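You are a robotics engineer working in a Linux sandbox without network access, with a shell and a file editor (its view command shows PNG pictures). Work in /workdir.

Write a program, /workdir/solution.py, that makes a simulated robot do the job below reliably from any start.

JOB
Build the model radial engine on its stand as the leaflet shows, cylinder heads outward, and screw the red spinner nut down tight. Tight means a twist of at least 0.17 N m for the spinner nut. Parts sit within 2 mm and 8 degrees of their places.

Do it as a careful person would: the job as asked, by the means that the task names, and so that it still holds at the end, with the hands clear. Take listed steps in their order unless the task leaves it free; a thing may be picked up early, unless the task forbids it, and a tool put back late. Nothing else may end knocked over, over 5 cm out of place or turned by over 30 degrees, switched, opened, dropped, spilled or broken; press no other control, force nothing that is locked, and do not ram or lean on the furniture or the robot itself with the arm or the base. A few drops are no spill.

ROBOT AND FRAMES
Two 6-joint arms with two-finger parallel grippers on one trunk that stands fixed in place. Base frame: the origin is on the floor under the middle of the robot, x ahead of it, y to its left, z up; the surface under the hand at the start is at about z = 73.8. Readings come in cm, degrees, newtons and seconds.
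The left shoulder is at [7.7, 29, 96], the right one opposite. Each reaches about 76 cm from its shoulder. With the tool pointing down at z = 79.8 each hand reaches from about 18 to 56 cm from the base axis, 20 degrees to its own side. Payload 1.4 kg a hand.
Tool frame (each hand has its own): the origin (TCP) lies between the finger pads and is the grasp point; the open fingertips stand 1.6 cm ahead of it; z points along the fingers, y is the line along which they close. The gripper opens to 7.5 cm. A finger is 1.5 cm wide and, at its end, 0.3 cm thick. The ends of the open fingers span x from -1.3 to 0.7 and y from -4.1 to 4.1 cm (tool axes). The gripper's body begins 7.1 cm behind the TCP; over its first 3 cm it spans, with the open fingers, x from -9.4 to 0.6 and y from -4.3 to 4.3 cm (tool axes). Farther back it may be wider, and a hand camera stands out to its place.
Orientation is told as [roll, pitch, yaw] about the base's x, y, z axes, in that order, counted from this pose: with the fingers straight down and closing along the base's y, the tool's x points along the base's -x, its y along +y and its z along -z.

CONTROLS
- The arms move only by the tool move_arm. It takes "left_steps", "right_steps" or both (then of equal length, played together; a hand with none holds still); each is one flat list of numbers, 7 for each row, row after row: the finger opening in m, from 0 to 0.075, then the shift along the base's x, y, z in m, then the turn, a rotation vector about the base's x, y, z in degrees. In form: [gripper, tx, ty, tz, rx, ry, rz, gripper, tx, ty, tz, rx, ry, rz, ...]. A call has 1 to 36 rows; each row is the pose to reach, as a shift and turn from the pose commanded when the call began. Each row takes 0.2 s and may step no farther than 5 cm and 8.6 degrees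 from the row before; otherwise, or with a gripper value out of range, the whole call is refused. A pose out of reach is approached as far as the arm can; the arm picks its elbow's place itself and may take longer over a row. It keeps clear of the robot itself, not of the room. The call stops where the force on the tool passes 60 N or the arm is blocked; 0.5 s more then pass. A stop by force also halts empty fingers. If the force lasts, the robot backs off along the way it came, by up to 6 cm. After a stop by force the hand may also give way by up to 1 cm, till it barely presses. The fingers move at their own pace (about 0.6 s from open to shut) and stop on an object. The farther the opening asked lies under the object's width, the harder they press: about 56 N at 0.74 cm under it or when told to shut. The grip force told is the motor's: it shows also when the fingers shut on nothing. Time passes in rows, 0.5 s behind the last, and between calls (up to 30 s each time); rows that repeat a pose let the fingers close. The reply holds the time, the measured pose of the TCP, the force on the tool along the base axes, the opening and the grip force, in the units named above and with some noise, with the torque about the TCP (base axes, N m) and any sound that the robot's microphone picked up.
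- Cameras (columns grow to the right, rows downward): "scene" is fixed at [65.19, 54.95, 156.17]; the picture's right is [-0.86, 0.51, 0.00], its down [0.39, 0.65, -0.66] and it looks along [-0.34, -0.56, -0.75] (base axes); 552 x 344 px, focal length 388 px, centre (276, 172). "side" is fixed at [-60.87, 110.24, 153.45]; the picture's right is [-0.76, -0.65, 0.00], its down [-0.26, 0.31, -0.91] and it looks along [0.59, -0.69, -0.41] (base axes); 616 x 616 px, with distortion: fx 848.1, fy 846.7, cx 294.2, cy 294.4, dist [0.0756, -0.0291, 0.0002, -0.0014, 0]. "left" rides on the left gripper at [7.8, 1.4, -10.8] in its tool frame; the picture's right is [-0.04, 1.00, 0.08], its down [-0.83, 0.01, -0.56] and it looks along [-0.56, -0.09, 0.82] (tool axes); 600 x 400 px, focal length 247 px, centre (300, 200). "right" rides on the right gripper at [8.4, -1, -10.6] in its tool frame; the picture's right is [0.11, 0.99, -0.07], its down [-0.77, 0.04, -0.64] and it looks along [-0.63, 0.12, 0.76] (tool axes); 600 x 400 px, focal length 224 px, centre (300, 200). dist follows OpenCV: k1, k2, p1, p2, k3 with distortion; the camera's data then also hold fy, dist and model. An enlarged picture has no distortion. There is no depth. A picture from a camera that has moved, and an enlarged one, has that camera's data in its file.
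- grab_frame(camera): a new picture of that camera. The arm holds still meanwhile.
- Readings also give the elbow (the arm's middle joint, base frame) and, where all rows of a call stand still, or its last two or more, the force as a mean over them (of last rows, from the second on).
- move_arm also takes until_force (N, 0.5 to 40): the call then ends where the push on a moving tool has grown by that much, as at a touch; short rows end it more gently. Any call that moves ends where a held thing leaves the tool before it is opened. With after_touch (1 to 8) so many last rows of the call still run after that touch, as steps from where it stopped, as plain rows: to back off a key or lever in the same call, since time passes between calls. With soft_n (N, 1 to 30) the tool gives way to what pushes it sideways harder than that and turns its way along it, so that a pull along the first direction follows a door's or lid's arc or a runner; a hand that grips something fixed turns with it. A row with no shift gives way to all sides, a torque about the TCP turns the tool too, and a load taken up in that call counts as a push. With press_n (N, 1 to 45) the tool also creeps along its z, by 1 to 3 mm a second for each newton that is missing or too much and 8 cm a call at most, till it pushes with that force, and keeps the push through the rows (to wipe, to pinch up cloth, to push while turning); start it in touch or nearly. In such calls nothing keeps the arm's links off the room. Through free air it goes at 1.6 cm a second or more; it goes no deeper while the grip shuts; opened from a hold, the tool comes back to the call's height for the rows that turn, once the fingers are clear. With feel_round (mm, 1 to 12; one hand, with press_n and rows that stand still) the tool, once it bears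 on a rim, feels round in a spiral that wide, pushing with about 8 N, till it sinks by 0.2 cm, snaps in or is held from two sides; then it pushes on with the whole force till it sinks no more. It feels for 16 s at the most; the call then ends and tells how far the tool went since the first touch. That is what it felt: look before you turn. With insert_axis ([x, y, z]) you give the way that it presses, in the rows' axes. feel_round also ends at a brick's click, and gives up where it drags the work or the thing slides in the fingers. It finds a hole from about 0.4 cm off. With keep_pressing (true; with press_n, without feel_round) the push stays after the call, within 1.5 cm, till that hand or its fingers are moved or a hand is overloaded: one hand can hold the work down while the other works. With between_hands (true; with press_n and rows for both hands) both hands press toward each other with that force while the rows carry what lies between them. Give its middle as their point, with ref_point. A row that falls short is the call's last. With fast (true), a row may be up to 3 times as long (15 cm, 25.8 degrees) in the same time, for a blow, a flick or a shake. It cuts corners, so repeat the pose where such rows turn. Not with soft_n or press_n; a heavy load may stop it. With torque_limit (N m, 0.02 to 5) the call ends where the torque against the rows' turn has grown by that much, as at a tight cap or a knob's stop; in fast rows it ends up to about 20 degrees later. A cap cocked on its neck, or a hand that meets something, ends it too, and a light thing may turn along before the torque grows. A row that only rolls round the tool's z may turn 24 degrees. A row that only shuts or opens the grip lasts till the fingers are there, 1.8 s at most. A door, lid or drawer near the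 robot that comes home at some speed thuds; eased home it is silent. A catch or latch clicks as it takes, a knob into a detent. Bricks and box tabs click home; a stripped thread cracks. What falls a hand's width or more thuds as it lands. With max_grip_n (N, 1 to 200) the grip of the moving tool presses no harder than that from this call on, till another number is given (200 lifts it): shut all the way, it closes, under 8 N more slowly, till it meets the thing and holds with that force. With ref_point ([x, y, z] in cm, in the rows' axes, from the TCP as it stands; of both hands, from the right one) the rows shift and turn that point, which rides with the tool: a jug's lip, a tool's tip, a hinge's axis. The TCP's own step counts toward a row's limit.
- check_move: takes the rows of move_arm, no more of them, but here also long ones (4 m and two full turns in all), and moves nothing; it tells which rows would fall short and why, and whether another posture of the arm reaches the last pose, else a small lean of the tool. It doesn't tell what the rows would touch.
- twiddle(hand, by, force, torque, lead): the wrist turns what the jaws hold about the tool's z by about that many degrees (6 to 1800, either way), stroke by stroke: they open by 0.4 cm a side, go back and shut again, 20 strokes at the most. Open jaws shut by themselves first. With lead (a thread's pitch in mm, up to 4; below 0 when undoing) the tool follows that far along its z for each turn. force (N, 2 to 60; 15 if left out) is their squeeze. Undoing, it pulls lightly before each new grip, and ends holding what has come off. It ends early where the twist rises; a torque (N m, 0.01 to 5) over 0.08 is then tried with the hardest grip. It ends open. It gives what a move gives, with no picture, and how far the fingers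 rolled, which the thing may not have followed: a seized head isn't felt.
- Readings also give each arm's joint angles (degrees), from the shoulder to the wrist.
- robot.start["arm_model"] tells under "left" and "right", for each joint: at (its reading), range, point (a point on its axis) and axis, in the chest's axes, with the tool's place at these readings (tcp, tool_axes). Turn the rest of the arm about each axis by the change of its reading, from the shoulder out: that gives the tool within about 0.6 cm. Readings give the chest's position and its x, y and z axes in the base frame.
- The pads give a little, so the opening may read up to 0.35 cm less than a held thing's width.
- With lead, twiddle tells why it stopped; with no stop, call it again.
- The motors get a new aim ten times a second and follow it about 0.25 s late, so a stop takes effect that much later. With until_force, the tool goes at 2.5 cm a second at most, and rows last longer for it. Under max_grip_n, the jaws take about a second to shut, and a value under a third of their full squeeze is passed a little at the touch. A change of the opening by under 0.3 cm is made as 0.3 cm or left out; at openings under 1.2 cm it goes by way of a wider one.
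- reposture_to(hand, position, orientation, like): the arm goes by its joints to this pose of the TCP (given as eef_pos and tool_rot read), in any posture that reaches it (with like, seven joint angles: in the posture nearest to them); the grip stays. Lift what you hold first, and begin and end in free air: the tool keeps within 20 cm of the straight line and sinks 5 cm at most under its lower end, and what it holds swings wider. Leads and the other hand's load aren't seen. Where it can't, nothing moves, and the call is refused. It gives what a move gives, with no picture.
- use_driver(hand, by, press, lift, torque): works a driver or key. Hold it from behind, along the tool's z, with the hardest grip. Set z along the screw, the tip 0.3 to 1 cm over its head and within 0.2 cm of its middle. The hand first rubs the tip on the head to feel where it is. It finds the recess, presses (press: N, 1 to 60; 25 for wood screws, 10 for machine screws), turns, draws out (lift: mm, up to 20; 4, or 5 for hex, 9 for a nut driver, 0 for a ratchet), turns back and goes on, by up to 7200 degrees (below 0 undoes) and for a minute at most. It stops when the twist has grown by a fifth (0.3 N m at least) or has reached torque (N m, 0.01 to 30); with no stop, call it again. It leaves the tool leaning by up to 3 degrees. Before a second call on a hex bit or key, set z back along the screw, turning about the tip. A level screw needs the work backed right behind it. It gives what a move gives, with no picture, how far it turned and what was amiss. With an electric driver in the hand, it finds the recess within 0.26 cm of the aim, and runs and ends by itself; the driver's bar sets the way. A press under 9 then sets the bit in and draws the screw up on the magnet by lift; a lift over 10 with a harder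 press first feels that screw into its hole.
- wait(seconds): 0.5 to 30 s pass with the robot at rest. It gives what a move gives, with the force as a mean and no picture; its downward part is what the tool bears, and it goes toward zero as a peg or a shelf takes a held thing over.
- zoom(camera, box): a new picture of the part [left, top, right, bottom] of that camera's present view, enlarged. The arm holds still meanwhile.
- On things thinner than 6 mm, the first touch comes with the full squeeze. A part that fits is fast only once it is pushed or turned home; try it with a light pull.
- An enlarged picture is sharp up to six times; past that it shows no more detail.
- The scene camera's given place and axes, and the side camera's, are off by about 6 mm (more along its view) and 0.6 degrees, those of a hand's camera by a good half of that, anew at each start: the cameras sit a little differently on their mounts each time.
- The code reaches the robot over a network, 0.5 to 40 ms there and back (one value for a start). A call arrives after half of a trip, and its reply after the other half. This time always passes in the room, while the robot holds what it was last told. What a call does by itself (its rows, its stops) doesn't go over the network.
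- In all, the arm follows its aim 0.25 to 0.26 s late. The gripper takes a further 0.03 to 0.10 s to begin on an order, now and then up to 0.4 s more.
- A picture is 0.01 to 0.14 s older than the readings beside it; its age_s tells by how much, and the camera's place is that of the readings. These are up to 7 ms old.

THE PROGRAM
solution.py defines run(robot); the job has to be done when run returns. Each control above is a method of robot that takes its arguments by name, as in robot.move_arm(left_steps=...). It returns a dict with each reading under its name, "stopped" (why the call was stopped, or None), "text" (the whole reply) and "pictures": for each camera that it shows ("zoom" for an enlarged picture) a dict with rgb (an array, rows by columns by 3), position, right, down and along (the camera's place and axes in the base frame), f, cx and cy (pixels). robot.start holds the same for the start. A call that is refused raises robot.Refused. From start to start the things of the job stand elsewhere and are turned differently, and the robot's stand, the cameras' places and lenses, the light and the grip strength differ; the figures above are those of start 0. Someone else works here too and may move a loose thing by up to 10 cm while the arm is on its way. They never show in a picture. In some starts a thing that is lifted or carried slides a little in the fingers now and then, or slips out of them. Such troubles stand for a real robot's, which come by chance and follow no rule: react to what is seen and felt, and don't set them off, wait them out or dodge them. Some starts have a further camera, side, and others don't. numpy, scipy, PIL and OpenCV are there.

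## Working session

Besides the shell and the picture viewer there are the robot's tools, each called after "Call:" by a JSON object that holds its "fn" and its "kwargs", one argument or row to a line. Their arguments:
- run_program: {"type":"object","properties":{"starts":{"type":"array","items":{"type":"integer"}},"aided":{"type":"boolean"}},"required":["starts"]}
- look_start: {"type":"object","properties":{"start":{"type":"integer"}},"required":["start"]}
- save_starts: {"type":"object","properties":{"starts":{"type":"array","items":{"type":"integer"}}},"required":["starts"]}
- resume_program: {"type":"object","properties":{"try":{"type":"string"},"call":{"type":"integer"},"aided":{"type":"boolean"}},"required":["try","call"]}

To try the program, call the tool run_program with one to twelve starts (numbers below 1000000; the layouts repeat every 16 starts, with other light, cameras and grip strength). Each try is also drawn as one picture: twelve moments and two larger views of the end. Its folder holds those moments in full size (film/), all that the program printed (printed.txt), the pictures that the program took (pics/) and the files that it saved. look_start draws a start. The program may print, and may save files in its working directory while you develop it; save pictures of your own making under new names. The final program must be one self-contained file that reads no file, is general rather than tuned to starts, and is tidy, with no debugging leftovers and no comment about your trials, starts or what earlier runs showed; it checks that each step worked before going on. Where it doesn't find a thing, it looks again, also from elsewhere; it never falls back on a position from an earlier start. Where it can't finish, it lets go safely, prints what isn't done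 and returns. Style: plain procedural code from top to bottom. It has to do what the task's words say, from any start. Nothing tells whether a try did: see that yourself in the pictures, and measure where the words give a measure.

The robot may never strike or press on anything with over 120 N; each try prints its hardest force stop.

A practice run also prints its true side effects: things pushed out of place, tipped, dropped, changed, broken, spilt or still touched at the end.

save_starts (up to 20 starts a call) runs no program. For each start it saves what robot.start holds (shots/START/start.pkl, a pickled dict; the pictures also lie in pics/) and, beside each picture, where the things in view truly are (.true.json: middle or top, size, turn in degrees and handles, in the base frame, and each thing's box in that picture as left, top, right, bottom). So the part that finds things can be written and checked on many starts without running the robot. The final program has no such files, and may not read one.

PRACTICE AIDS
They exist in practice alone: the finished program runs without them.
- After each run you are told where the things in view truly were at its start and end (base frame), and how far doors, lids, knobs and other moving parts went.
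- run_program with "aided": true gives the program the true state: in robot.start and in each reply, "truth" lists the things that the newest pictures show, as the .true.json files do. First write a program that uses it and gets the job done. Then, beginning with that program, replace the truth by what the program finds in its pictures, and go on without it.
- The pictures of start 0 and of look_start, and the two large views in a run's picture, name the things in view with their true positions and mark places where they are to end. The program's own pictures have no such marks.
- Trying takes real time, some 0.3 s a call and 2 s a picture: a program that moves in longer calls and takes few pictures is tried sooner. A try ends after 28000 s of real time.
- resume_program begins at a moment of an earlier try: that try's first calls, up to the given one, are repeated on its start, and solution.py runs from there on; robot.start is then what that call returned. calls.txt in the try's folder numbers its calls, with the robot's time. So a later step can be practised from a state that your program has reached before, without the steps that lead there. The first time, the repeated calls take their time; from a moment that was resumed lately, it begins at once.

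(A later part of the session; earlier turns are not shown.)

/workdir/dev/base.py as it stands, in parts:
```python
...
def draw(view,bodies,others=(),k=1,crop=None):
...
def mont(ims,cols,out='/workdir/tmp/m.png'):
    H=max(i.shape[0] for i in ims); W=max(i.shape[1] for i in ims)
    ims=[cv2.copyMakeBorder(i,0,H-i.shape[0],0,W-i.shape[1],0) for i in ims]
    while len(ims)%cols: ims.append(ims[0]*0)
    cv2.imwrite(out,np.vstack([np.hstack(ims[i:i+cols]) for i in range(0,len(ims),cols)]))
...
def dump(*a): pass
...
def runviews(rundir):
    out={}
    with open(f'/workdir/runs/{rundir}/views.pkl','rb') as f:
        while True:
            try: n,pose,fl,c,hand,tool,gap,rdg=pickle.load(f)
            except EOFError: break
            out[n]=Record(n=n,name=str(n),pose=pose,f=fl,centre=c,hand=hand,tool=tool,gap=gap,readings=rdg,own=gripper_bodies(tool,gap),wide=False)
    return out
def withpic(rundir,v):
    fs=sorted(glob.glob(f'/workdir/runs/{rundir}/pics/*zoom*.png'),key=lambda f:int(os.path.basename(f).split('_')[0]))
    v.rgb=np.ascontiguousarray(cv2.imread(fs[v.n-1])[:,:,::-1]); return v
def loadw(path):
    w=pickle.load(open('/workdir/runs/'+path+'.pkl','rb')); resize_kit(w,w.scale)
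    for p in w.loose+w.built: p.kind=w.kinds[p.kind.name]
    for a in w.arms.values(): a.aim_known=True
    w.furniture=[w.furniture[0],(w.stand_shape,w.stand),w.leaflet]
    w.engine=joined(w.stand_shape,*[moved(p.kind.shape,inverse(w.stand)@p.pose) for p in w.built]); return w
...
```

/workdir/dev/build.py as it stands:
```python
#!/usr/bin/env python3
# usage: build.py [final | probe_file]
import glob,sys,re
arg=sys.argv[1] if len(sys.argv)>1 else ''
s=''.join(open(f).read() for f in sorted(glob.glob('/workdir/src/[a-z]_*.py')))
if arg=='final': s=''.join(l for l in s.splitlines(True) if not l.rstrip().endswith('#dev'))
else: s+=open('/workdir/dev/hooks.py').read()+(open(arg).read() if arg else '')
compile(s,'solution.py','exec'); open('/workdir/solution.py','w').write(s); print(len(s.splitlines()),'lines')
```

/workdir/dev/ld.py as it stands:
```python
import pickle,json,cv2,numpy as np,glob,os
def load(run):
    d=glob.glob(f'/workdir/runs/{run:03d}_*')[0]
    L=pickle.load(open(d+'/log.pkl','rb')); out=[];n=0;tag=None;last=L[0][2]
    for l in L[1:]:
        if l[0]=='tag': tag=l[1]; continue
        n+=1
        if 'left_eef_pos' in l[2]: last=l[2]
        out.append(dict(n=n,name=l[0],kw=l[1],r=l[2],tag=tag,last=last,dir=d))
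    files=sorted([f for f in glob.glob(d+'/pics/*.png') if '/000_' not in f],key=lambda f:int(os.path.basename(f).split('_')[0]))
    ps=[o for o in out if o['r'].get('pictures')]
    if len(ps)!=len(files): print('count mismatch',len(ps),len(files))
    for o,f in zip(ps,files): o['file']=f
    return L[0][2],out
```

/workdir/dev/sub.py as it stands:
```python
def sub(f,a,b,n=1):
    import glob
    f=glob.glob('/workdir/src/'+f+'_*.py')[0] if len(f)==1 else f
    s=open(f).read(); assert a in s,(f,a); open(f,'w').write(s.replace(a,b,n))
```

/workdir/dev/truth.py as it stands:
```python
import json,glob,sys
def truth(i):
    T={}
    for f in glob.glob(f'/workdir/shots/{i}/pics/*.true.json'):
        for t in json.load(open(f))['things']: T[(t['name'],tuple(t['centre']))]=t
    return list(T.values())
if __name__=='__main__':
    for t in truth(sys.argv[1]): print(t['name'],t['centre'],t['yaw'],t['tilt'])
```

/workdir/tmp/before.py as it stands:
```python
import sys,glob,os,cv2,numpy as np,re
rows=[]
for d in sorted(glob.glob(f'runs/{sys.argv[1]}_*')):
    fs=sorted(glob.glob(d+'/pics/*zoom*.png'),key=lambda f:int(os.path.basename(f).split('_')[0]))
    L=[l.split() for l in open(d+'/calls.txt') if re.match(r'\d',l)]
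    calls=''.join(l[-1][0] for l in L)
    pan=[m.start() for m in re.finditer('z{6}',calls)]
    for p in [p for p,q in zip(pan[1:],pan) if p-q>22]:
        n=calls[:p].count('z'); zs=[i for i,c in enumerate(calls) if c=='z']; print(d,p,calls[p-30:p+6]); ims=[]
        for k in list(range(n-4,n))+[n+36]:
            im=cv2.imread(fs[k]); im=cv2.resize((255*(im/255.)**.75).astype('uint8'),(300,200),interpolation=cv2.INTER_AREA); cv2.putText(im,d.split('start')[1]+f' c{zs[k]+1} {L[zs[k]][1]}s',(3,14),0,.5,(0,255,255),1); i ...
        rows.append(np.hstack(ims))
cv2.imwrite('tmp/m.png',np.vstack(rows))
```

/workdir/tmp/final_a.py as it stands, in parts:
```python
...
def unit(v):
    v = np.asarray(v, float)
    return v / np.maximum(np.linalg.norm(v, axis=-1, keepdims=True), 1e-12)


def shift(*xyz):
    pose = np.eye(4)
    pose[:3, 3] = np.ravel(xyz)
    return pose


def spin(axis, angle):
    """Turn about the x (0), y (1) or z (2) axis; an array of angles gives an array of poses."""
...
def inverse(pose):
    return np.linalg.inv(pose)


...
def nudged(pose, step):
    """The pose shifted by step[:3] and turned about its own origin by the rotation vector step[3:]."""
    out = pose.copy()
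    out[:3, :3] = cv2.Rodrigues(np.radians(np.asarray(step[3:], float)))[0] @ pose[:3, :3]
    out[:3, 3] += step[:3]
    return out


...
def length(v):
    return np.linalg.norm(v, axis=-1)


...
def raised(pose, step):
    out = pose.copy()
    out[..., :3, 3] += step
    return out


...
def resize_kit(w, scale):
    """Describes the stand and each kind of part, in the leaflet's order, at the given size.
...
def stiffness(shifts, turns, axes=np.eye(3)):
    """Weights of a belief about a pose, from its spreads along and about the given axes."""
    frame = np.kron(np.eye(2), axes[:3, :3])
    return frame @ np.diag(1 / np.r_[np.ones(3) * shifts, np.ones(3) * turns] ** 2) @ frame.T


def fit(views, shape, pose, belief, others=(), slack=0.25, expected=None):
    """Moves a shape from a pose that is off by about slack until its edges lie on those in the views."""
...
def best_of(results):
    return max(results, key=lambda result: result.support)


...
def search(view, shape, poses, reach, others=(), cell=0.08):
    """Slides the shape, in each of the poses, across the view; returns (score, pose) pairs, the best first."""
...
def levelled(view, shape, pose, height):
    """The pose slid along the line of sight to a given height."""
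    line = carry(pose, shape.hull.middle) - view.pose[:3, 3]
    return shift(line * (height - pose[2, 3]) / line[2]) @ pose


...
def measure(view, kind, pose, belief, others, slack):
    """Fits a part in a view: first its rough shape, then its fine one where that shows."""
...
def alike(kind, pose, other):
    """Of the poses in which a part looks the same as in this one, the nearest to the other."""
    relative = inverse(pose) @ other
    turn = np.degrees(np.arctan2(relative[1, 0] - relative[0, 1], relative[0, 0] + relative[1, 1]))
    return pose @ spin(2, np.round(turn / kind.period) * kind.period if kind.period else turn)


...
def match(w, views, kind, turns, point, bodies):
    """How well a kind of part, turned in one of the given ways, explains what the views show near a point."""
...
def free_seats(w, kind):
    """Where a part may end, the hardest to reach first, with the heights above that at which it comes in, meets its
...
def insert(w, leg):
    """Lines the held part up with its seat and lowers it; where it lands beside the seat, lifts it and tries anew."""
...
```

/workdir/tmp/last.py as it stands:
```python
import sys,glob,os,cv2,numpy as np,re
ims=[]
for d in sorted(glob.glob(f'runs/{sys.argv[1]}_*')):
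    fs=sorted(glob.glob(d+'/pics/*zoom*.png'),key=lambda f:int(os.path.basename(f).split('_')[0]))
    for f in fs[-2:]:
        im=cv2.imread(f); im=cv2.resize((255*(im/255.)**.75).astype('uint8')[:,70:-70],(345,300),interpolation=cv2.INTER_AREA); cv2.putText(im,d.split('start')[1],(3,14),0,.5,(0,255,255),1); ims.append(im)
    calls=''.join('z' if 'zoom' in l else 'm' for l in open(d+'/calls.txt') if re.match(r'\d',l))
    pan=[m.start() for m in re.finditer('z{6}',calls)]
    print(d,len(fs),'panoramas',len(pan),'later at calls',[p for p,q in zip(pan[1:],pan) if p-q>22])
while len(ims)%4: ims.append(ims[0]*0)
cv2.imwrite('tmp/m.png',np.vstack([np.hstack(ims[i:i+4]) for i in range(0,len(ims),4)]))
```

```bash
cd /workdir && cat > tmp/gset.py <<'E'
exec(open('/workdir/dev/base.py').read())
import re
out=[]
for d in sorted(glob.glob('runs/02[4-8]_*')):
    run=os.path.basename(d); V=runviews(run); kind=None; cp=None
    for l in open(d+'/log.txt'):
        if m:=re.search(r'checkpoint (\d+)',l): cp=m[1]
        if m:=re.search(r'p(\d+)\] lying (\D+) ([\d.]+) \[',l):
            kind=m[2]
            if kind.endswith('gear'):
                w=loadw(f'{run}/w{cp}'); P=[p for p in w.loose if p.kind.name==kind]
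                if P: out.append((run,'lying',kind,w.scale,withpic(run,V[int(m[1])]),P[0].pose,None))
        if (m:=re.search(r'p(\d+)\] engine \S+ \d+ \[(.*)\]',l)): eng=np.array(m[2].split(),float)
        if (m:=re.search(r'p(\d+)\] RELEASED',l)) and kind.endswith('gear'):
            w=loadw(f'{run}/w{cp}'); st=nudged(w.stand,eng); seat=st@inverse(w.stand)@free_seats(w,w.kinds[kind])[0].pose
            out.append((run,'rel',kind,w.scale,withpic(run,V[int(m[1])-1]),seat,(w.kinds['crankshaft'].shape,w.built[0].pose)))
pickle.dump(out,open('tmp/gset.pkl','wb')); print(len(out))
E
python3 tmp/gset.py; cat > tmp/gtest.py <<'E'
exec(open('/workdir/dev/base.py').read())
import collections
cv2.setNumThreads(1)
def m1(view,kind,pose,belief,others,slack,sl=(0.07,),n=4):
    result=fit([view],kind.shape,pose,belief,others,slack)
    turns=spin(2,np.arange(0,1,1/n)*kind.tooth)
    fine=best_of(fit([view],kind.fine,result.pose@t,belief,others,s,pose@t) for t in turns for s in sl)
    return fine if fine.support>result.support-.1 else result
def m2(view,kind,pose,belief,others,slack,sl=.03):
    result=fit([view],kind.shape,pose,belief,others,slack)
    turns=spin(2,np.arange(0,1,.25)*kind.tooth)
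    fine=best_of(fit([view],kind.fine,result.pose@t,belief,others,.03,pose@t) for t in turns)
    line=unit(pose[:3,3]-view.pose[:3,3]); base=raised(pose,result.pose[:3,3]-pose[:3,3])@spin(2,np.arange(0,1,1/8)*kind.tooth)
    S=search(view,kind.fine,np.vstack([raised(base,k*line) for k in (-.5,-.25,0,.25,.5)]),.3,others,.03)
    fine=best_of([fine]+[fit([view],kind.fine,p,belief,others,sl,alike(kind,pose,p)) for _,p in S[:2]])
    return fine if fine.support>result.support-.1 else result
from functools import partial
M={'now':measure,'.07':m1,'both':partial(m1,sl=(.03,.08)),'n8':partial(m1,sl=(.05,),n=8),'search':m2}
rng=np.random.default_rng(0); R=collections.defaultdict(list); T=collections.Counter(); w=Record(scale=0)
for run,how,name,scale,v,pose,other in pickle.load(open('tmp/gset.pkl','rb'))[int(sys.argv[1])*80:][:80]:
    if w.scale!=scale: resize_kit(w,scale)
    kind=w.kinds[name]; others=[other] if other else []
    p=nudged(pose,rng.normal(size=6)*((0,0,.2,1,1,30) if how=='lying' else (0,0,0,0,0,30)))
    if how=='lying': p=levelled(v,kind.shape,search(v,kind.shape,[p],1.5)[0][1],p[2,3]); b=stiffness((1,1,.2),5)
    else: b=stiffness(.3,4)
    row=[]
    for k,f in M.items():
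        t=time.time(); row.append(f(v,kind,p,b,others,.1).support); T[k]+=time.time()-t
    R[name,how].append(row)
pickle.dump(dict(R),open(f'tmp/gres{sys.argv[1]}.pkl','wb')); print({k:round(t/80,1) for k,t in T.items()})
E
cat > tmp/gres.py <<'E'
import pickle,numpy as np
np.set_printoptions(precision=2)
A,B=[pickle.load(open(f'tmp/gres{i}.pkl','rb')) for i in (0,1)]
for k in A:
    X=np.array(A[k]+B[k]); X=X[X.max(1)>.45]; print(k,len(X),'miss',(X<X.max(1,keepdims=True)-.04).sum(0),'min',X.min(0),'p10',np.percentile(X,10,0),'med',np.median(X,0))
E
export OMP_NUM_THREADS=1 OPENBLAS_NUM_THREADS=1; (python3 tmp/gtest.py 0 & python3 tmp/gtest.py 1; wait); python3 tmp/gres.py
```

```text
144
{'now': 0.1, '.07': 0.1, 'both': 0.2, 'n8': 0.2, 'search': 0.2}
{'now': 0.1, '.07': 0.1, 'both': 0.2, 'n8': 0.2, 'search': 0.3}
('brass gear', 'lying') 35 miss [0 0 0 0 0] min [0.57 0.58 0.58 0.58 0.58] p10 [0.65 0.65 0.65 0.65 0.65] med [0.71 0.71 0.71 0.71 0.71]
('brass gear', 'rel') 36 miss [0 0 0 0 0] min [0.58 0.58 0.58 0.58 0.58] p10 [0.63 0.63 0.63 0.63 0.63] med [0.68 0.69 0.69 0.69 0.69]
('steel gear', 'lying') 35 miss [0 0 0 0 0] min [0.62 0.62 0.62 0.62 0.65] p10 [0.67 0.67 0.67 0.67 0.67] med [0.72 0.72 0.72 0.72 0.72]
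('steel gear', 'rel') 36 miss [0 0 0 0 0] min [0.62 0.62 0.62 0.62 0.62] p10 [0.67 0.68 0.67 0.68 0.67] med [0.73 0.73 0.73 0.73 0.73]
```

```bash
cd /workdir && cat > tmp/glow.py <<'E'
exec(open('/workdir/dev/base.py').read())
w=Record(scale=0); R=[]; rng=np.random.default_rng(0); F=[]
for run,how,name,scale,v,p,other in pickle.load(open('tmp/gset.pkl','rb')):
    if w.scale!=scale: resize_kit(w,scale)
    kind=w.kinds[name]; others=[other] if other else []
    if how=='lying': p=levelled(v,kind.shape,search(v,kind.shape,[p],1.5)[0][1],p[2,3]); b=stiffness((1,1,.2),5)
    else: b=stiffness(.3,4)
    r=measure(v,kind,p,b,others,.1); v.name=f'{run} {how} {r.support:.2f} rough {fit([v],kind.shape,p,b,others,.1).support:.2f}'
    R.append((r.support,v,kind,r.pose))
    if how=='lying':
        q=shift(unit(rng.normal(size=3)*(1,1,0))*rng.uniform(1.8,4))@r.pose; q=levelled(v,kind.shape,search(v,kind.shape,[q],1.)[0][1],p[2,3])
        a=fit([v],kind.shape,q,b,others,.1); f=best_of(fit([v],kind.fine,a.pose@t,b,others,.03,q@t) for t in spin(2,np.arange(0,1,.25)*kind.tooth))
        if length(f.pose[:2,3]-r.pose[:2,3])>.4: F.append((a.support,f.support))
print('false',len(F),np.percentile(F,(50,90,100),0))
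R.sort(key=lambda r:r[0]); mont([cv2.resize(draw(v,[(k.fine,p)]),(450,300),interpolation=cv2.INTER_AREA) for s,v,k,p in R[2:8]],3)
E
python3 tmp/glow.py
```

```text
false 66 [[0.185 0.163]
 [0.23  0.209]
 [0.487 0.334]]
```

View /workdir/tmp/m.png

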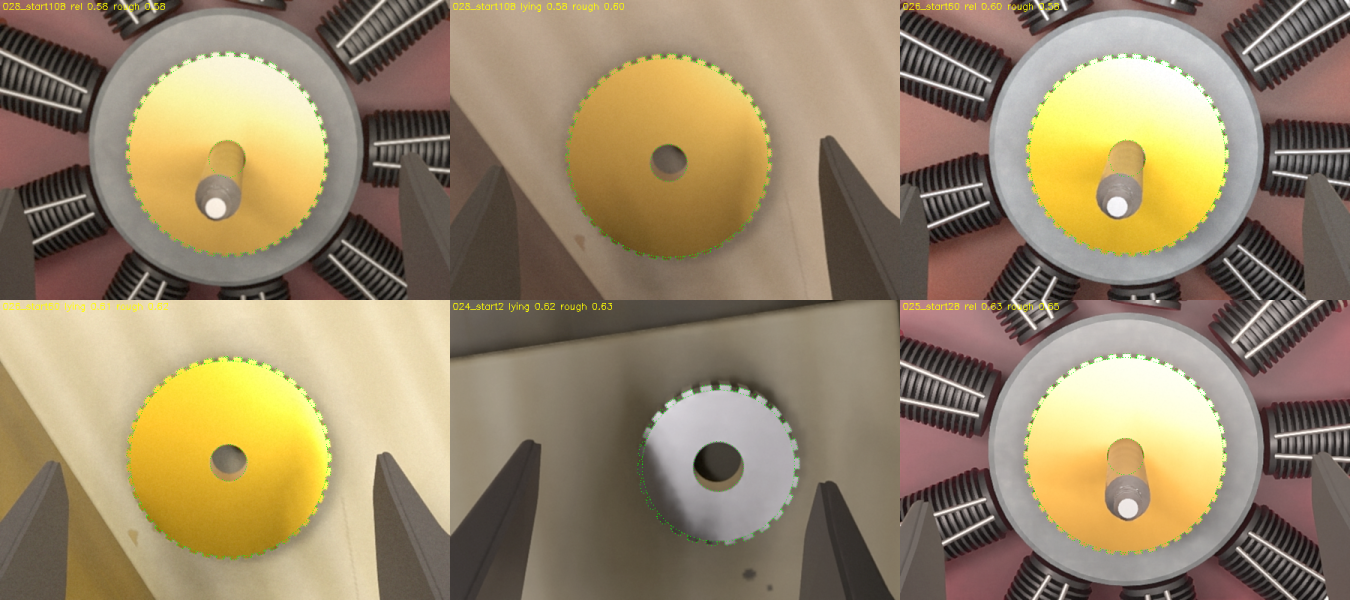

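```bash
cd /workdir && python3 - <<'E'
import sys; sys.path.insert(0,'dev')
from sub import sub
sub('h','''    return fine if fine.support > result.support - 0.1 else result
''','''    if fine.support < result.support - 0.1:
        return result
    fine.support += 0.1 * kind.name.endswith("gear")  # the roots of its teeth seldom show
    return fine
''')
E
python3 dev/build.py final && python3 dev/lint.py; diff tmp/final_a.py solution.py; cp solution.py tmp/final_b.py
```

```text
2054 lines
unused globals {'run'}
no doc []
long [] lines 2054
1059c1059,1062
<     return fine if fine.support > result.support - 0.1 else result
---
>     if fine.support < result.support - 0.1:
>         return result
>     fine.support += 0.1 * kind.name.endswith("gear")  # the roots of its teeth seldom show
>     return fine
```

Call:
{"fn": "run_program", "kwargs": {
  "starts": [2008,2009,2010,2011,2012,2013,2014,2015]
}}

```text
start 2008: the program ran to its end; ended at 1094 s after 675 calls; force stops 0; side effects: none; picture: runs/034_start2008/film.png
truly, at the start (base frame, cm): engine stand middle [47.2, -5.2, 77.0], turned -61.0 degrees; model crankshaft middle [45.4, 31.9, 78.9], turned -177.0 degrees; finned cylinder middle [58.2, -22.2, 75.4], turned 108.0 degrees; finned cylinder middle [34.1, -4.3, 75.4], turned 103.0 degrees; finned cylinder middle [27.5, 27.9, 75.4], turned -155.0 degrees; finned cylinder middle [30.6, 23.1, 75.4], turned -167.0 degrees; finned cylinder middle [59.7, -16.5, 75.4], turned -177.0 degrees; finned cylinder middle [47.0, 24.3, 75.4], turned -60.0 degrees; finned cylinder middle [49.5, 37.1, 75.4], turned -153.0 degrees; finned cylinder middle [62.6, -31.8, 75.4], turned -71.0 degrees; finned cylinder middle [25.7, 13.5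, 75.4], turned -114.0 degrees; ignition ring middle [48.8, -23.1, 74.5], turned 128.0 degrees; large brass gear middle [49.7, -33.5, 74.6], turned 149.0 degrees; gear cover middle [33.6, 35.1, 74.6], turned 37.0 degrees; small steel gear middle [38.1, -37.3, 74.5], turned -97.0 degrees; nose case middle [38.3, -30.3, 74.6], turned 25.0 degrees
truly, at the end (base frame, cm): engine stand middle [47.2, -5.2, 77.0], turned -62.0 degrees; model crankshaft middle [47.2, -5.2, 83.7], turned 117.0 degrees; finned cylinder middle [41.1, -1.4, 78.5], turned 149.0 degrees; finned cylinder middle [51.6, -10.8, 78.5], turned -52.0 degrees; finned cylinder middle [42.4, -10.6, 78.5], turned -132.0 degrees; finned cylinder middle [40.0, -6.3, 78.5], turned -172.0 degrees; finned cylinder middle [46.9, -12.5, 78.5], turned -92.0 degrees; finned cylinder middle [49.8, 1.5, 78.5], turned 68.0 degrees; finned cylinder middle [44.9, 1.6, 78.5], turned 108.0 degrees; finned cylinder middle [54.3, -6.7, 78.5], turned -12.0 degrees; finned cylinder middle [53.6, -1.8, 78.5], turned 28.0 degrees; ignition ring middle [47.1, -5.2, 80.5], turned 137.0 degrees; large brass gear middle [47.2, -5.2, 80.6], turned 164.0 degrees; gear cover middle [47.2, -5.2, 82.0], turned 64.0 degrees; small steel gear middle [47.1, -5.2, 83.3], turned 123.0 degrees; nose case middle [47.1, -5.2, 84.5], turned -128.0 degrees
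The engine is built and its spinner nut is tight.

start 2009: the program ran to its end; ended at 1182 s after 748 calls; force stops 0; side effects: none; picture: runs/034_start2009/film.png
truly, at the start (base frame, cm): engine stand middle [51.4, -20.6, 77.0], turned -92.0 degrees; model crankshaft middle [58.1, 14.0, 78.8], turned 12.0 degrees; finned cylinder middle [55.8, -41.5, 75.6], turned -142.0 degrees; finned cylinder middle [34.9, -16.5, 75.6], turned 134.0 degrees; finned cylinder middle [37.0, 8.1, 75.6], turned 122.0 degrees; finned cylinder middle [44.6, 8.1, 75.6], turned 15.0 degrees; finned cylinder middle [47.1, -37.3, 75.6], turned -150.0 degrees; finned cylinder middle [56.3, 0.8, 75.6], turned -106.0 degrees; finned cylinder middle [64.6, 12.4, 75.6], turned -129.0 degrees; finned cylinder middle [56.9, -46.4, 75.6], turned -138.0 degrees; finned cylinder middle [32.2, -8.9, 75.2], turned -168.0 degrees; ignition ring middle [58.5, -56.9, 74.5], turned -20.0 degrees; large brass gear middle [38.9, 17.4, 74.7], turned -154.0 degrees; gear cover middle [37.6, -40.7, 74.8], turned 139.0 degrees; small steel gear middle [31.9, -44.3, 74.6], turned 39.0 degrees; nose case middle [33.0, -35.4, 74.8], turned -136.0 degrees
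truly, at the end (base frame, cm): engine stand middle [51.4, -20.6, 77.0], turned -92.0 degrees; model crankshaft middle [51.5, -20.6, 83.5], turned -93.0 degrees; finned cylinder middle [48.3, -14.6, 78.5], turned 118.0 degrees; finned cylinder middle [56.6, -25.3, 78.5], turned -42.0 degrees; finned cylinder middle [56.9, -16.4, 78.5], turned 38.0 degrees; finned cylinder middle [58.3, -20.9, 78.5], turned -2.0 degrees; finned cylinder middle [52.4, -27.4, 78.5], turned -82.0 degrees; finned cylinder middle [45.0, -18.1, 78.5], turned 158.0 degrees; finned cylinder middle [44.9, -22.8, 78.5], turned -162.0 degrees; finned cylinder middle [47.8, -26.4, 78.5], turned -122.0 degrees; finned cylinder middle [52.9, -13.9, 78.5], turned 78.0 degrees; ignition ring middle [51.5, -20.6, 80.4], turned 56.0 degrees; large brass gear middle [51.5, -20.6, 80.5], turned 165.0 degrees; gear cover middle [51.5, -20.6, 81.8], turned -135.0 degrees; small steel gear middle [51.5, -20.6, 83.0], turned 143.0 degrees; nose case middle [51.5, -20.6, 84.2], turned 176.0 degrees
The engine is built and its spinner nut is tight.

start 2010: the program ran to its end; ended at 1351 s after 829 calls; force stops 0; side effects: none; picture: runs/034_start2010/film.png
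truly, at the start (base frame, cm): engine stand middle [48.7, -2.1, 78.0], turned -103.0 degrees; model crankshaft middle [58.0, 28.8, 80.0], turned -91.0 degrees; finned cylinder middle [56.4, -20.6, 76.6], turned -168.0 degrees; finned cylinder middle [36.1, 20.3, 76.6], turned 169.0 degrees; finned cylinder middle [37.7, 32.3, 76.6], turned -137.0 degrees; finned cylinder middle [43.1, 27.5, 76.6], turned 46.0 degrees; finned cylinder middle [34.6, -10.6, 76.6], turned -43.0 degrees; finned cylinder middle [56.6, 23.2, 76.6], turned 81.0 degrees; finned cylinder middle [63.4, 24.7, 76.6], turned -87.0 degrees; finned cylinder middle [37.1, -32.6, 76.6], turned 137.0 degrees; finned cylinder middle [31.8, 26.8, 75.5], turned -122.0 degrees; ignition ring middle [45.4, -25.4, 75.6], turned 153.0 degrees; large brass gear middle [55.3, -32.0, 75.7], turned 138.0 degrees; gear cover middle [34.6, 7.8, 75.8], turned -61.0 degrees; small steel gear middle [46.4, -41.3, 74.7], turned -118.0 degrees; nose case middle [32.5, -25.6, 75.8], turned -69.0 degrees
truly, at the end (base frame, cm): engine stand middle [48.7, -2.1, 78.0], turned -103.0 degrees; model crankshaft middle [48.7, -2.1, 84.7], turned -105.0 degrees; finned cylinder middle [42.7, 1.8, 79.5], turned 147.0 degrees; finned cylinder middle [48.3, -9.2, 79.5], turned -93.0 degrees; finned cylinder middle [46.6, 4.7, 79.5], turned 107.0 degrees; finned cylinder middle [55.1, 1.1, 79.5], turned 27.0 degrees; finned cylinder middle [55.7, -3.7, 79.5], turned -14.0 degrees; finned cylinder middle [51.5, 4.5, 79.5], turned 67.0 degrees; finned cylinder middle [41.6, -2.9, 79.5], turned -173.0 degrees; finned cylinder middle [53.0, -7.8, 79.5], turned -54.0 degrees; finned cylinder middle [43.8, -7.3, 79.5], turned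 -133.0 degrees; ignition ring middle [48.8, -2.1, 81.6], turned 161.0 degrees; large brass gear middle [48.7, -2.1, 81.7], turned 166.0 degrees; gear cover middle [48.7, -2.1, 83.0], turned -59.0 degrees; small steel gear middle [48.7, -2.1, 84.3], turned -14.0 degrees; nose case middle [48.7, -2.1, 85.5], turned -7.0 degrees
The engine is built and its spinner nut is tight.

start 2011: the program ran to its end; ended at 1361 s after 893 calls; force stops 0; side effects: none; picture: runs/034_start2011/film.png
truly, at the start (base frame, cm): engine stand middle [56.6, 2.4, 77.2], turned -75.0 degrees; model crankshaft middle [60.7, 39.0, 79.0], turned 104.0 degrees; finned cylinder middle [49.5, -32.9, 75.7], turned 42.0 degrees; finned cylinder middle [57.1, -11.0, 75.7], turned 160.0 degrees; finned cylinder middle [45.5, 19.8, 75.7], turned 142.0 degrees; finned cylinder middle [48.7, 31.0, 75.7], turned -165.0 degrees; finned cylinder middle [41.3, -3.5, 75.7], turned 23.0 degrees; finned cylinder middle [64.6, 27.4, 75.7], turned 133.0 degrees; finned cylinder middle [39.1, 10.8, 75.7], turned 117.0 degrees; finned cylinder middle [64.5, -20.5, 75.7], turned 133.0 degrees; finned cylinder middle [44.4, 9.9, 75.7], turned -172.0 degrees; ignition ring middle [61.3, -34.6, 74.8], turned -143.0 degrees; large brass gear middle [38.9, 28.3, 74.9], turned -91.0 degrees; gear cover middle [38.8, -18.1, 75.0], turned 148.0 degrees; small steel gear middle [43.0, -27.8, 74.8], turned -145.0 degrees; nose case middle [49.1, -25.1, 75.0], turned -129.0 degrees
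truly, at the end (base frame, cm): engine stand middle [56.7, 2.4, 77.2], turned -75.0 degrees; model crankshaft middle [56.7, 2.4, 83.6], turned 103.0 degrees; finned cylinder middle [63.4, 4.1, 78.6], turned 15.0 degrees; finned cylinder middle [51.0, -1.4, 78.6], turned -146.0 degrees; finned cylinder middle [60.6, 8.0, 78.6], turned 55.0 degrees; finned cylinder middle [56.1, 9.2, 78.6], turned 95.0 degrees; finned cylinder middle [62.9, -0.5, 78.6], turned -26.0 degrees; finned cylinder middle [49.9, 3.1, 78.6], turned 174.0 degrees; finned cylinder middle [59.5, -3.8, 78.6], turned -66.0 degrees; finned cylinder middle [51.9, 7.3, 78.6], turned 135.0 degrees; finned cylinder middle [54.9, -4.2, 78.6], turned -106.0 degrees; ignition ring middle [56.8, 2.4, 80.6], turned -114.0 degrees; large brass gear middle [56.7, 2.5, 80.7], turned -59.0 degrees; gear cover middle [56.7, 2.4, 82.0], turned 136.0 degrees; small steel gear middle [56.7, 2.4, 83.2], turned -171.0 degrees; nose case middle [56.7, 2.4, 84.4], turned -141.0 degrees
The engine is built and its spinner nut is tight.

start 2012: the program ran to its end; ended at 1067 s after 669 calls; force stops 0; side effects: none; picture: runs/034_start2012/film.png
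truly, at the start (base frame, cm): engine stand middle [47.1, 0.8, 78.9], turned -76.0 degrees; model crankshaft middle [54.6, 33.6, 80.8], turned 137.0 degrees; finned cylinder middle [38.0, -22.6, 77.3], turned -109.0 degrees; finned cylinder middle [30.6, -16.6, 77.0], turned 141.0 degrees; finned cylinder middle [33.6, 6.0, 77.3], turned -47.0 degrees; finned cylinder middle [40.7, 26.8, 77.3], turned 154.0 degrees; finned cylinder middle [32.8, -26.8, 77.3], turned -32.0 degrees; finned cylinder middle [55.9, 27.2, 77.3], turned -65.0 degrees; finned cylinder middle [30.6, 20.9, 77.1], turned -36.0 degrees; finned cylinder middle [48.5, -29.8, 77.3], turned 82.0 degrees; finned cylinder middle [53.2, 20.9, 77.3], turned 93.0 degrees; ignition ring middle [51.4, -16.1, 76.4], turned -163.0 degrees; large brass gear middle [36.3, 18.2, 76.5], turned -43.0 degrees; gear cover middle [37.9, -32.2, 76.5], turned -147.0 degrees; small steel gear middle [48.7, -38.6, 75.5], turned -84.0 degrees; nose case middle [58.2, -34.5, 76.5], turned -80.0 degrees
truly, at the end (base frame, cm): engine stand middle [47.1, 0.9, 78.9], turned -76.0 degrees; model crankshaft middle [47.1, 0.9, 85.6], turned 102.0 degrees; finned cylinder middle [45.1, -6.0, 80.4], turned -107.0 degrees; finned cylinder middle [53.7, -2.3, 80.4], turned -26.0 degrees; finned cylinder middle [54.2, 2.6, 80.4], turned 13.0 degrees; finned cylinder middle [46.7, 8.1, 80.4], turned 93.0 degrees; finned cylinder middle [50.1, -5.7, 80.4], turned -66.0 degrees; finned cylinder middle [42.2, 6.1, 80.4], turned 134.0 degrees; finned cylinder middle [51.4, 6.7, 80.4], turned 54.0 degrees; finned cylinder middle [41.2, -3.1, 80.4], turned -146.0 degrees; finned cylinder middle [40.0, 1.6, 80.4], turned 174.0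 degrees; ignition ring middle [47.2, 0.9, 82.4], turned 76.0 degrees; large brass gear middle [47.1, 0.9, 82.6], turned 101.0 degrees; gear cover middle [47.1, 0.9, 83.9], turned -162.0 degrees; small steel gear middle [47.1, 0.9, 85.2], turned 48.0 degrees; nose case middle [47.1, 0.9, 86.4], turned -33.0 degrees
The engine is built and its spinner nut is tight.

start 2013: the program ran to its end; ended at 1178 s after 767 calls; force stops 0; side effects: none; picture: runs/034_start2013/film.png
truly, at the start (base frame, cm): engine stand middle [49.1, -10.7, 78.3], turned 12.0 degrees; model crankshaft middle [49.2, 19.6, 80.3], turned 137.0 degrees; finned cylinder middle [39.1, -50.7, 76.7], turned 78.0 degrees; finned cylinder middle [33.4, -22.9, 76.7], turned 147.0 degrees; finned cylinder middle [44.0, 25.1, 76.7], turned -162.0 degrees; finned cylinder middle [37.6, 15.8, 76.7], turned 69.0 degrees; finned cylinder middle [32.3, -30.7, 76.7], turned 9.0 degrees; finned cylinder middle [53.1, 12.6, 76.7], turned -30.0 degrees; finned cylinder middle [33.1, -9.4, 76.7], turned 132.0 degrees; finned cylinder middle [50.3, -49.0, 76.7], turned 164.0 degrees; finned cylinder middle [48.7, 7.7, 76.7], turned -70.0 degrees; ignition ring middle [40.1, -34.9, 75.7], turned 50.0 degrees; large brass gear middle [28.2, 0.1, 75.9], turned -47.0 degrees; gear cover middle [38.8, -43.1, 75.9], turned -98.0 degrees; small steel gear middle [29.9, -45.6, 75.8], turned 166.0 degrees; nose case middle [26.0, -38.3, 75.9], turned 167.0 degrees
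truly, at the end (base frame, cm): engine stand middle [49.1, -10.7, 78.3], turned 12.0 degrees; model crankshaft middle [49.1, -10.7, 85.3], turned 100.0 degrees; finned cylinder middle [53.1, -17.1, 79.9], turned -58.0 degrees; finned cylinder middle [41.7, -11.0, 79.9], turned -178.0 degrees; finned cylinder middle [47.6, -3.4, 79.9], turned 102.0 degrees; finned cylinder middle [56.2, -13.0, 79.9], turned -18.0 degrees; finned cylinder middle [56.1, -7.9, 79.9], turned 22.0 degrees; finned cylinder middle [43.6, -15.7, 79.9], turned -138.0 degrees; finned cylinder middle [52.7, -4.1, 79.9], turned 62.0 degrees; finned cylinder middle [43.2, -6.0, 79.9], turned 142.0 degrees; finned cylinder middle [48.1, -18.1, 79.9], turned -98.0 degrees; ignition ring middle [49.2, -10.7, 82.0], turned 92.0 degrees; large brass gear middle [49.1, -10.7, 82.1], turned -113.0 degrees; gear cover middle [49.1, -10.7, 83.6], turned -102.0 degrees; small steel gear middle [49.1, -10.7, 84.9], turned 162.0 degrees; nose case middle [49.1, -10.7, 86.2], turned 132.0 degrees
The engine is built and its spinner nut is tight.

start 2014: the program ran to its end; ended at 1106 s after 693 calls; force stops 0; side effects: none; picture: runs/034_start2014/film.png
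truly, at the start (base frame, cm): engine stand middle [39.4, -3.7, 78.3], turned -110.0 degrees; model crankshaft middle [49.5, 28.4, 80.1], turned -54.0 degrees; finned cylinder middle [45.9, -45.6, 76.0], turned -144.0 degrees; finned cylinder middle [22.0, -15.2, 76.9], turned -169.0 degrees; finned cylinder middle [25.8, -1.2, 76.9], turned 18.0 degrees; finned cylinder middle [32.2, 26.9, 76.9], turned -25.0 degrees; finned cylinder middle [43.9, -15.8, 76.9], turned 38.0 degrees; finned cylinder middle [47.3, 21.2, 76.9], turned -15.0 degrees; finned cylinder middle [21.1, 9.7, 76.6], turned -11.0 degrees; finned cylinder middle [30.4, -39.1, 76.9], turned -141.0 degrees; finned cylinder middle [43.9, 15.8, 76.9], turned 161.0 degrees; ignition ring middle [39.9, -25.6, 76.0], turned -74.0 degrees; large brass gear middle [24.5, 29.5, 76.1], turned -14.0 degrees; gear cover middle [23.4, -34.8, 76.1], turned -133.0 degrees; small steel gear middle [30.9, -33.0, 76.0], turned -16.0 degrees; nose case middle [19.5, -27.8, 76.1], turned -39.0 degrees
truly, at the end (base frame, cm): engine stand middle [39.4, -3.7, 78.3], turned -110.0 degrees; model crankshaft middle [39.4, -3.7, 84.5], turned -111.0 degrees; finned cylinder middle [42.8, -9.5, 79.7], turned -60.0 degrees; finned cylinder middle [32.8, -3.7, 79.7], turned -180.0 degrees; finned cylinder middle [38.3, -10.3, 79.7], turned -100.0 degrees; finned cylinder middle [45.7, -1.4, 79.7], turned 20.0 degrees; finned cylinder middle [45.7, -6.0, 79.7], turned -20.0 degrees; finned cylinder middle [42.8, 2.1, 79.7], turned 60.0 degrees; finned cylinder middle [34.3, -8.0, 79.7], turned -140.0 degrees; finned cylinder middle [34.2, 0.6, 79.7], turned 140.0 degrees; finned cylinder middle [38.3, 2.9, 79.7],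 turned 100.0 degrees; ignition ring middle [39.4, -3.7, 81.6], turned -33.0 degrees; large brass gear middle [39.4, -3.7, 81.7], turned 13.0 degrees; gear cover middle [39.4, -3.7, 82.9], turned -2.0 degrees; small steel gear middle [39.4, -3.7, 84.1], turned -154.0 degrees; nose case middle [39.4, -3.7, 85.3], turned 135.0 degrees
The engine is built and its spinner nut is tight.

start 2015: the program ran to its end; ended at 1266 s after 809 calls; force stops 0; side effects: none; picture: runs/034_start2015/film.png
truly, at the start (base frame, cm): engine stand middle [52.5, 1.8, 77.4], turned -71.0 degrees; model crankshaft middle [57.0, 35.4, 79.2], turned 103.0 degrees; finned cylinder middle [66.3, -19.8, 75.9], turned 149.0 degrees; finned cylinder middle [40.5, -8.8, 75.9], turned -24.0 degrees; finned cylinder middle [48.7, 42.3, 75.1], turned -19.0 degrees; finned cylinder middle [43.3, 29.3, 75.9], turned 77.0 degrees; finned cylinder middle [63.5, -11.2, 75.9], turned -38.0 degrees; finned cylinder middle [55.6, 29.7, 75.9], turned 170.0 degrees; finned cylinder middle [60.7, 38.3, 75.9], turned 146.0 degrees; finned cylinder middle [66.2, -40.0, 74.9], turned -13.0 degrees; finned cylinder middle [60.2, 22.4, 75.9], turned 47.0 degrees; ignition ring middle [54.4, -19.7, 75.0], turned 155.0 degrees; large brass gear middle [57.8, -27.9, 75.1], turned 140.0 degrees; gear cover middle [36.4, 27.0, 75.2], turned -4.0 degrees; small steel gear middle [48.1, -32.6, 75.0], turned 121.0 degrees; nose case middle [40.3, -19.7, 75.2], turned -161.0 degrees
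truly, at the end (base frame, cm): engine stand middle [52.5, 1.8, 77.4], turned -72.0 degrees; model crankshaft middle [52.5, 1.8, 83.8], turned 108.0 degrees; finned cylinder middle [51.1, -4.9, 78.8], turned -102.0 degrees; finned cylinder middle [59.0, -0.7, 78.8], turned -22.0 degrees; finned cylinder middle [56.1, 7.7, 78.8], turned 59.0 degrees; finned cylinder middle [59.0, 4.0, 78.8], turned 19.0 degrees; finned cylinder middle [55.8, -4.2, 78.8], turned -62.0 degrees; finned cylinder middle [51.5, 8.6, 78.8], turned 98.0 degrees; finned cylinder middle [47.1, -2.5, 78.8], turned -142.0 degrees; finned cylinder middle [47.3, 6.4, 78.8], turned 139.0 degrees; finned cylinder middle [45.6, 2.0, 78.8], turned 178.0 degrees; ignition ring middle [52.6, 1.9, 80.8], turned -166.0 degrees; large brass gear middle [52.5, 1.8, 80.9], turned -180.0 degrees; gear cover middle [52.5, 1.8, 82.2], turned 44.0 degrees; small steel gear middle [52.5, 1.8, 83.4], turned 109.0 degrees; nose case middle [52.5, 1.9, 84.6], turned 159.0 degrees
The engine is built and its spinner nut is tight.
```

```bash
cd /workdir && python3 tmp/last.py 034 && python3 -c "
import cv2; cv2.imwrite('tmp/m1.png',cv2.resize(cv2.imread('tmp/m.png'),None,fx=.75,fy=.75,interpolation=cv2.INTER_AREA))"; python3 tmp/before.py 034
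```

```text
runs/034_start2008 296 panoramas 8 later at calls []
runs/034_start2009 323 panoramas 8 later at calls []
runs/034_start2010 369 panoramas 14 later at calls [570]
runs/034_start2011 391 panoramas 14 later at calls [296]
runs/034_start2012 289 panoramas 8 later at calls []
runs/034_start2013 343 panoramas 8 later at calls []
runs/034_start2014 311 panoramas 8 later at calls []
runs/034_start2015 342 panoramas 8 later at calls []
runs/034_start2010 570 mmzzmmzzmmmmmzmzmmmmmzmzmmmmzmzzzzzz
runs/034_start2011 296 mmmzmmmmmzmmzzmzzmzzmmzzmmmzmmzzzzzz
```

View /workdir/tmp/m1.png

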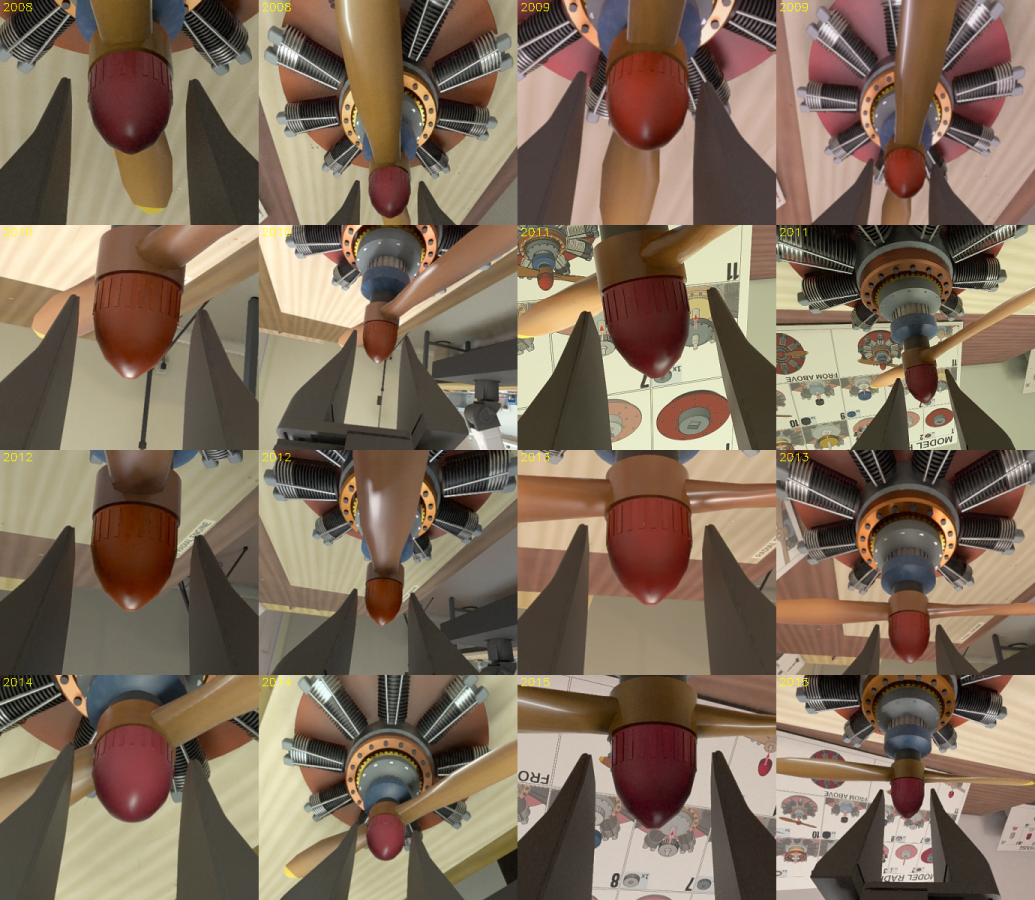

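View /workdir/tmp/m.png

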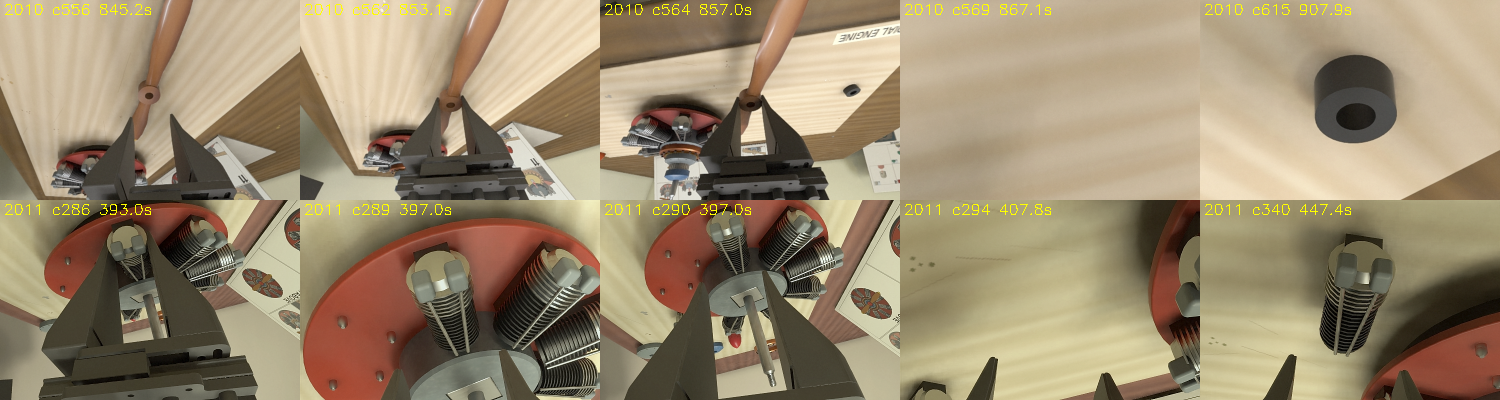

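```bash
cd /workdir && cat > tmp/seq.py <<'E'
import sys,glob,os,cv2,numpy as np,re
d='runs/'+sys.argv[1]
fs=sorted(glob.glob(d+'/pics/*zoom*.png'),key=lambda f:int(os.path.basename(f).split('_')[0]))
L=[l.split() for l in open(d+'/calls.txt') if re.match(r'\d',l) and 'zoom' in l]; ims=[]
for f,l in zip(fs,L):
    if int(sys.argv[2])<=int(l[0])<=int(sys.argv[3]):
        im=cv2.imread(f); im=cv2.resize((255*(im/255.)**.75).astype('uint8'),(300,200),interpolation=cv2.INTER_AREA); cv2.putText(im,f'c{l[0]} {l[1]}s',(3,14),0,.5,(0,255,255),1); ims.append(im)
while len(ims)%4: ims.append(ims[0]*0)
cv2.imwrite('tmp/m.png',np.vstack([np.hstack(ims[i:i+4]) for i in range(0,len(ims),4)]))
E
python3 tmp/seq.py 034_start2010 542 570
```

```text
(no output)
```

View /workdir/tmp/m.png

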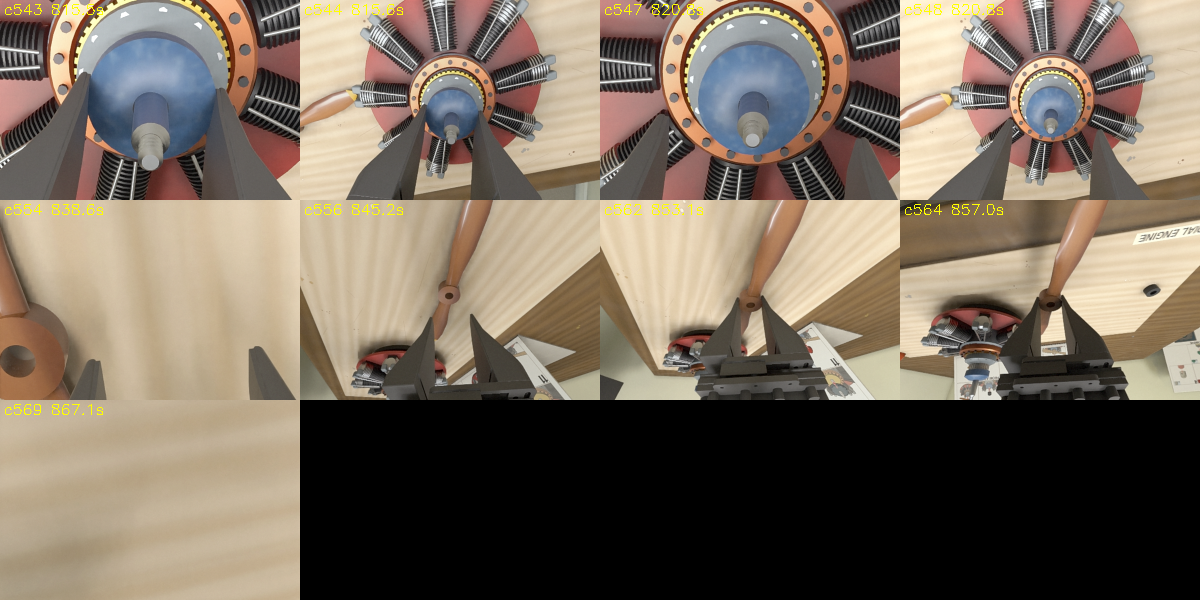

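```bash
cd /workdir && cmp solution.py tmp/final_b.py && wc -l solution.py && python3 dev/lint.py; cat tmp/last.py | head -50
```

```text
2054 solution.py
unused globals {'run'}
no doc []
long [] lines 2054
import sys,glob,os,cv2,numpy as np,re
ims=[]
for d in sorted(glob.glob(f'runs/{sys.argv[1]}_*')):
    fs=sorted(glob.glob(d+'/pics/*zoom*.png'),key=lambda f:int(os.path.basename(f).split('_')[0]))
    for f in fs[-2:]:
        im=cv2.imread(f); im=cv2.resize((255*(im/255.)**.75).astype('uint8')[:,70:-70],(345,300),interpolation=cv2.INTER_AREA); cv2.putText(im,d.split('start')[1],(3,14),0,.5,(0,255,255),1); ims.append(im)
    calls=''.join('z' if 'zoom' in l else 'm' for l in open(d+'/calls.txt') if re.match(r'\d',l))
    pan=[m.start() for m in re.finditer('z{6}',calls)]
    print(d,len(fs),'panoramas',len(pan),'later at calls',[p for p,q in zip(pan[1:],pan) if p-q>22])
while len(ims)%4: ims.append(ims[0]*0)
cv2.imwrite('tmp/m.png',np.vstack([np.hstack(ims[i:i+4]) for i in range(0,len(ims),4)]))
```

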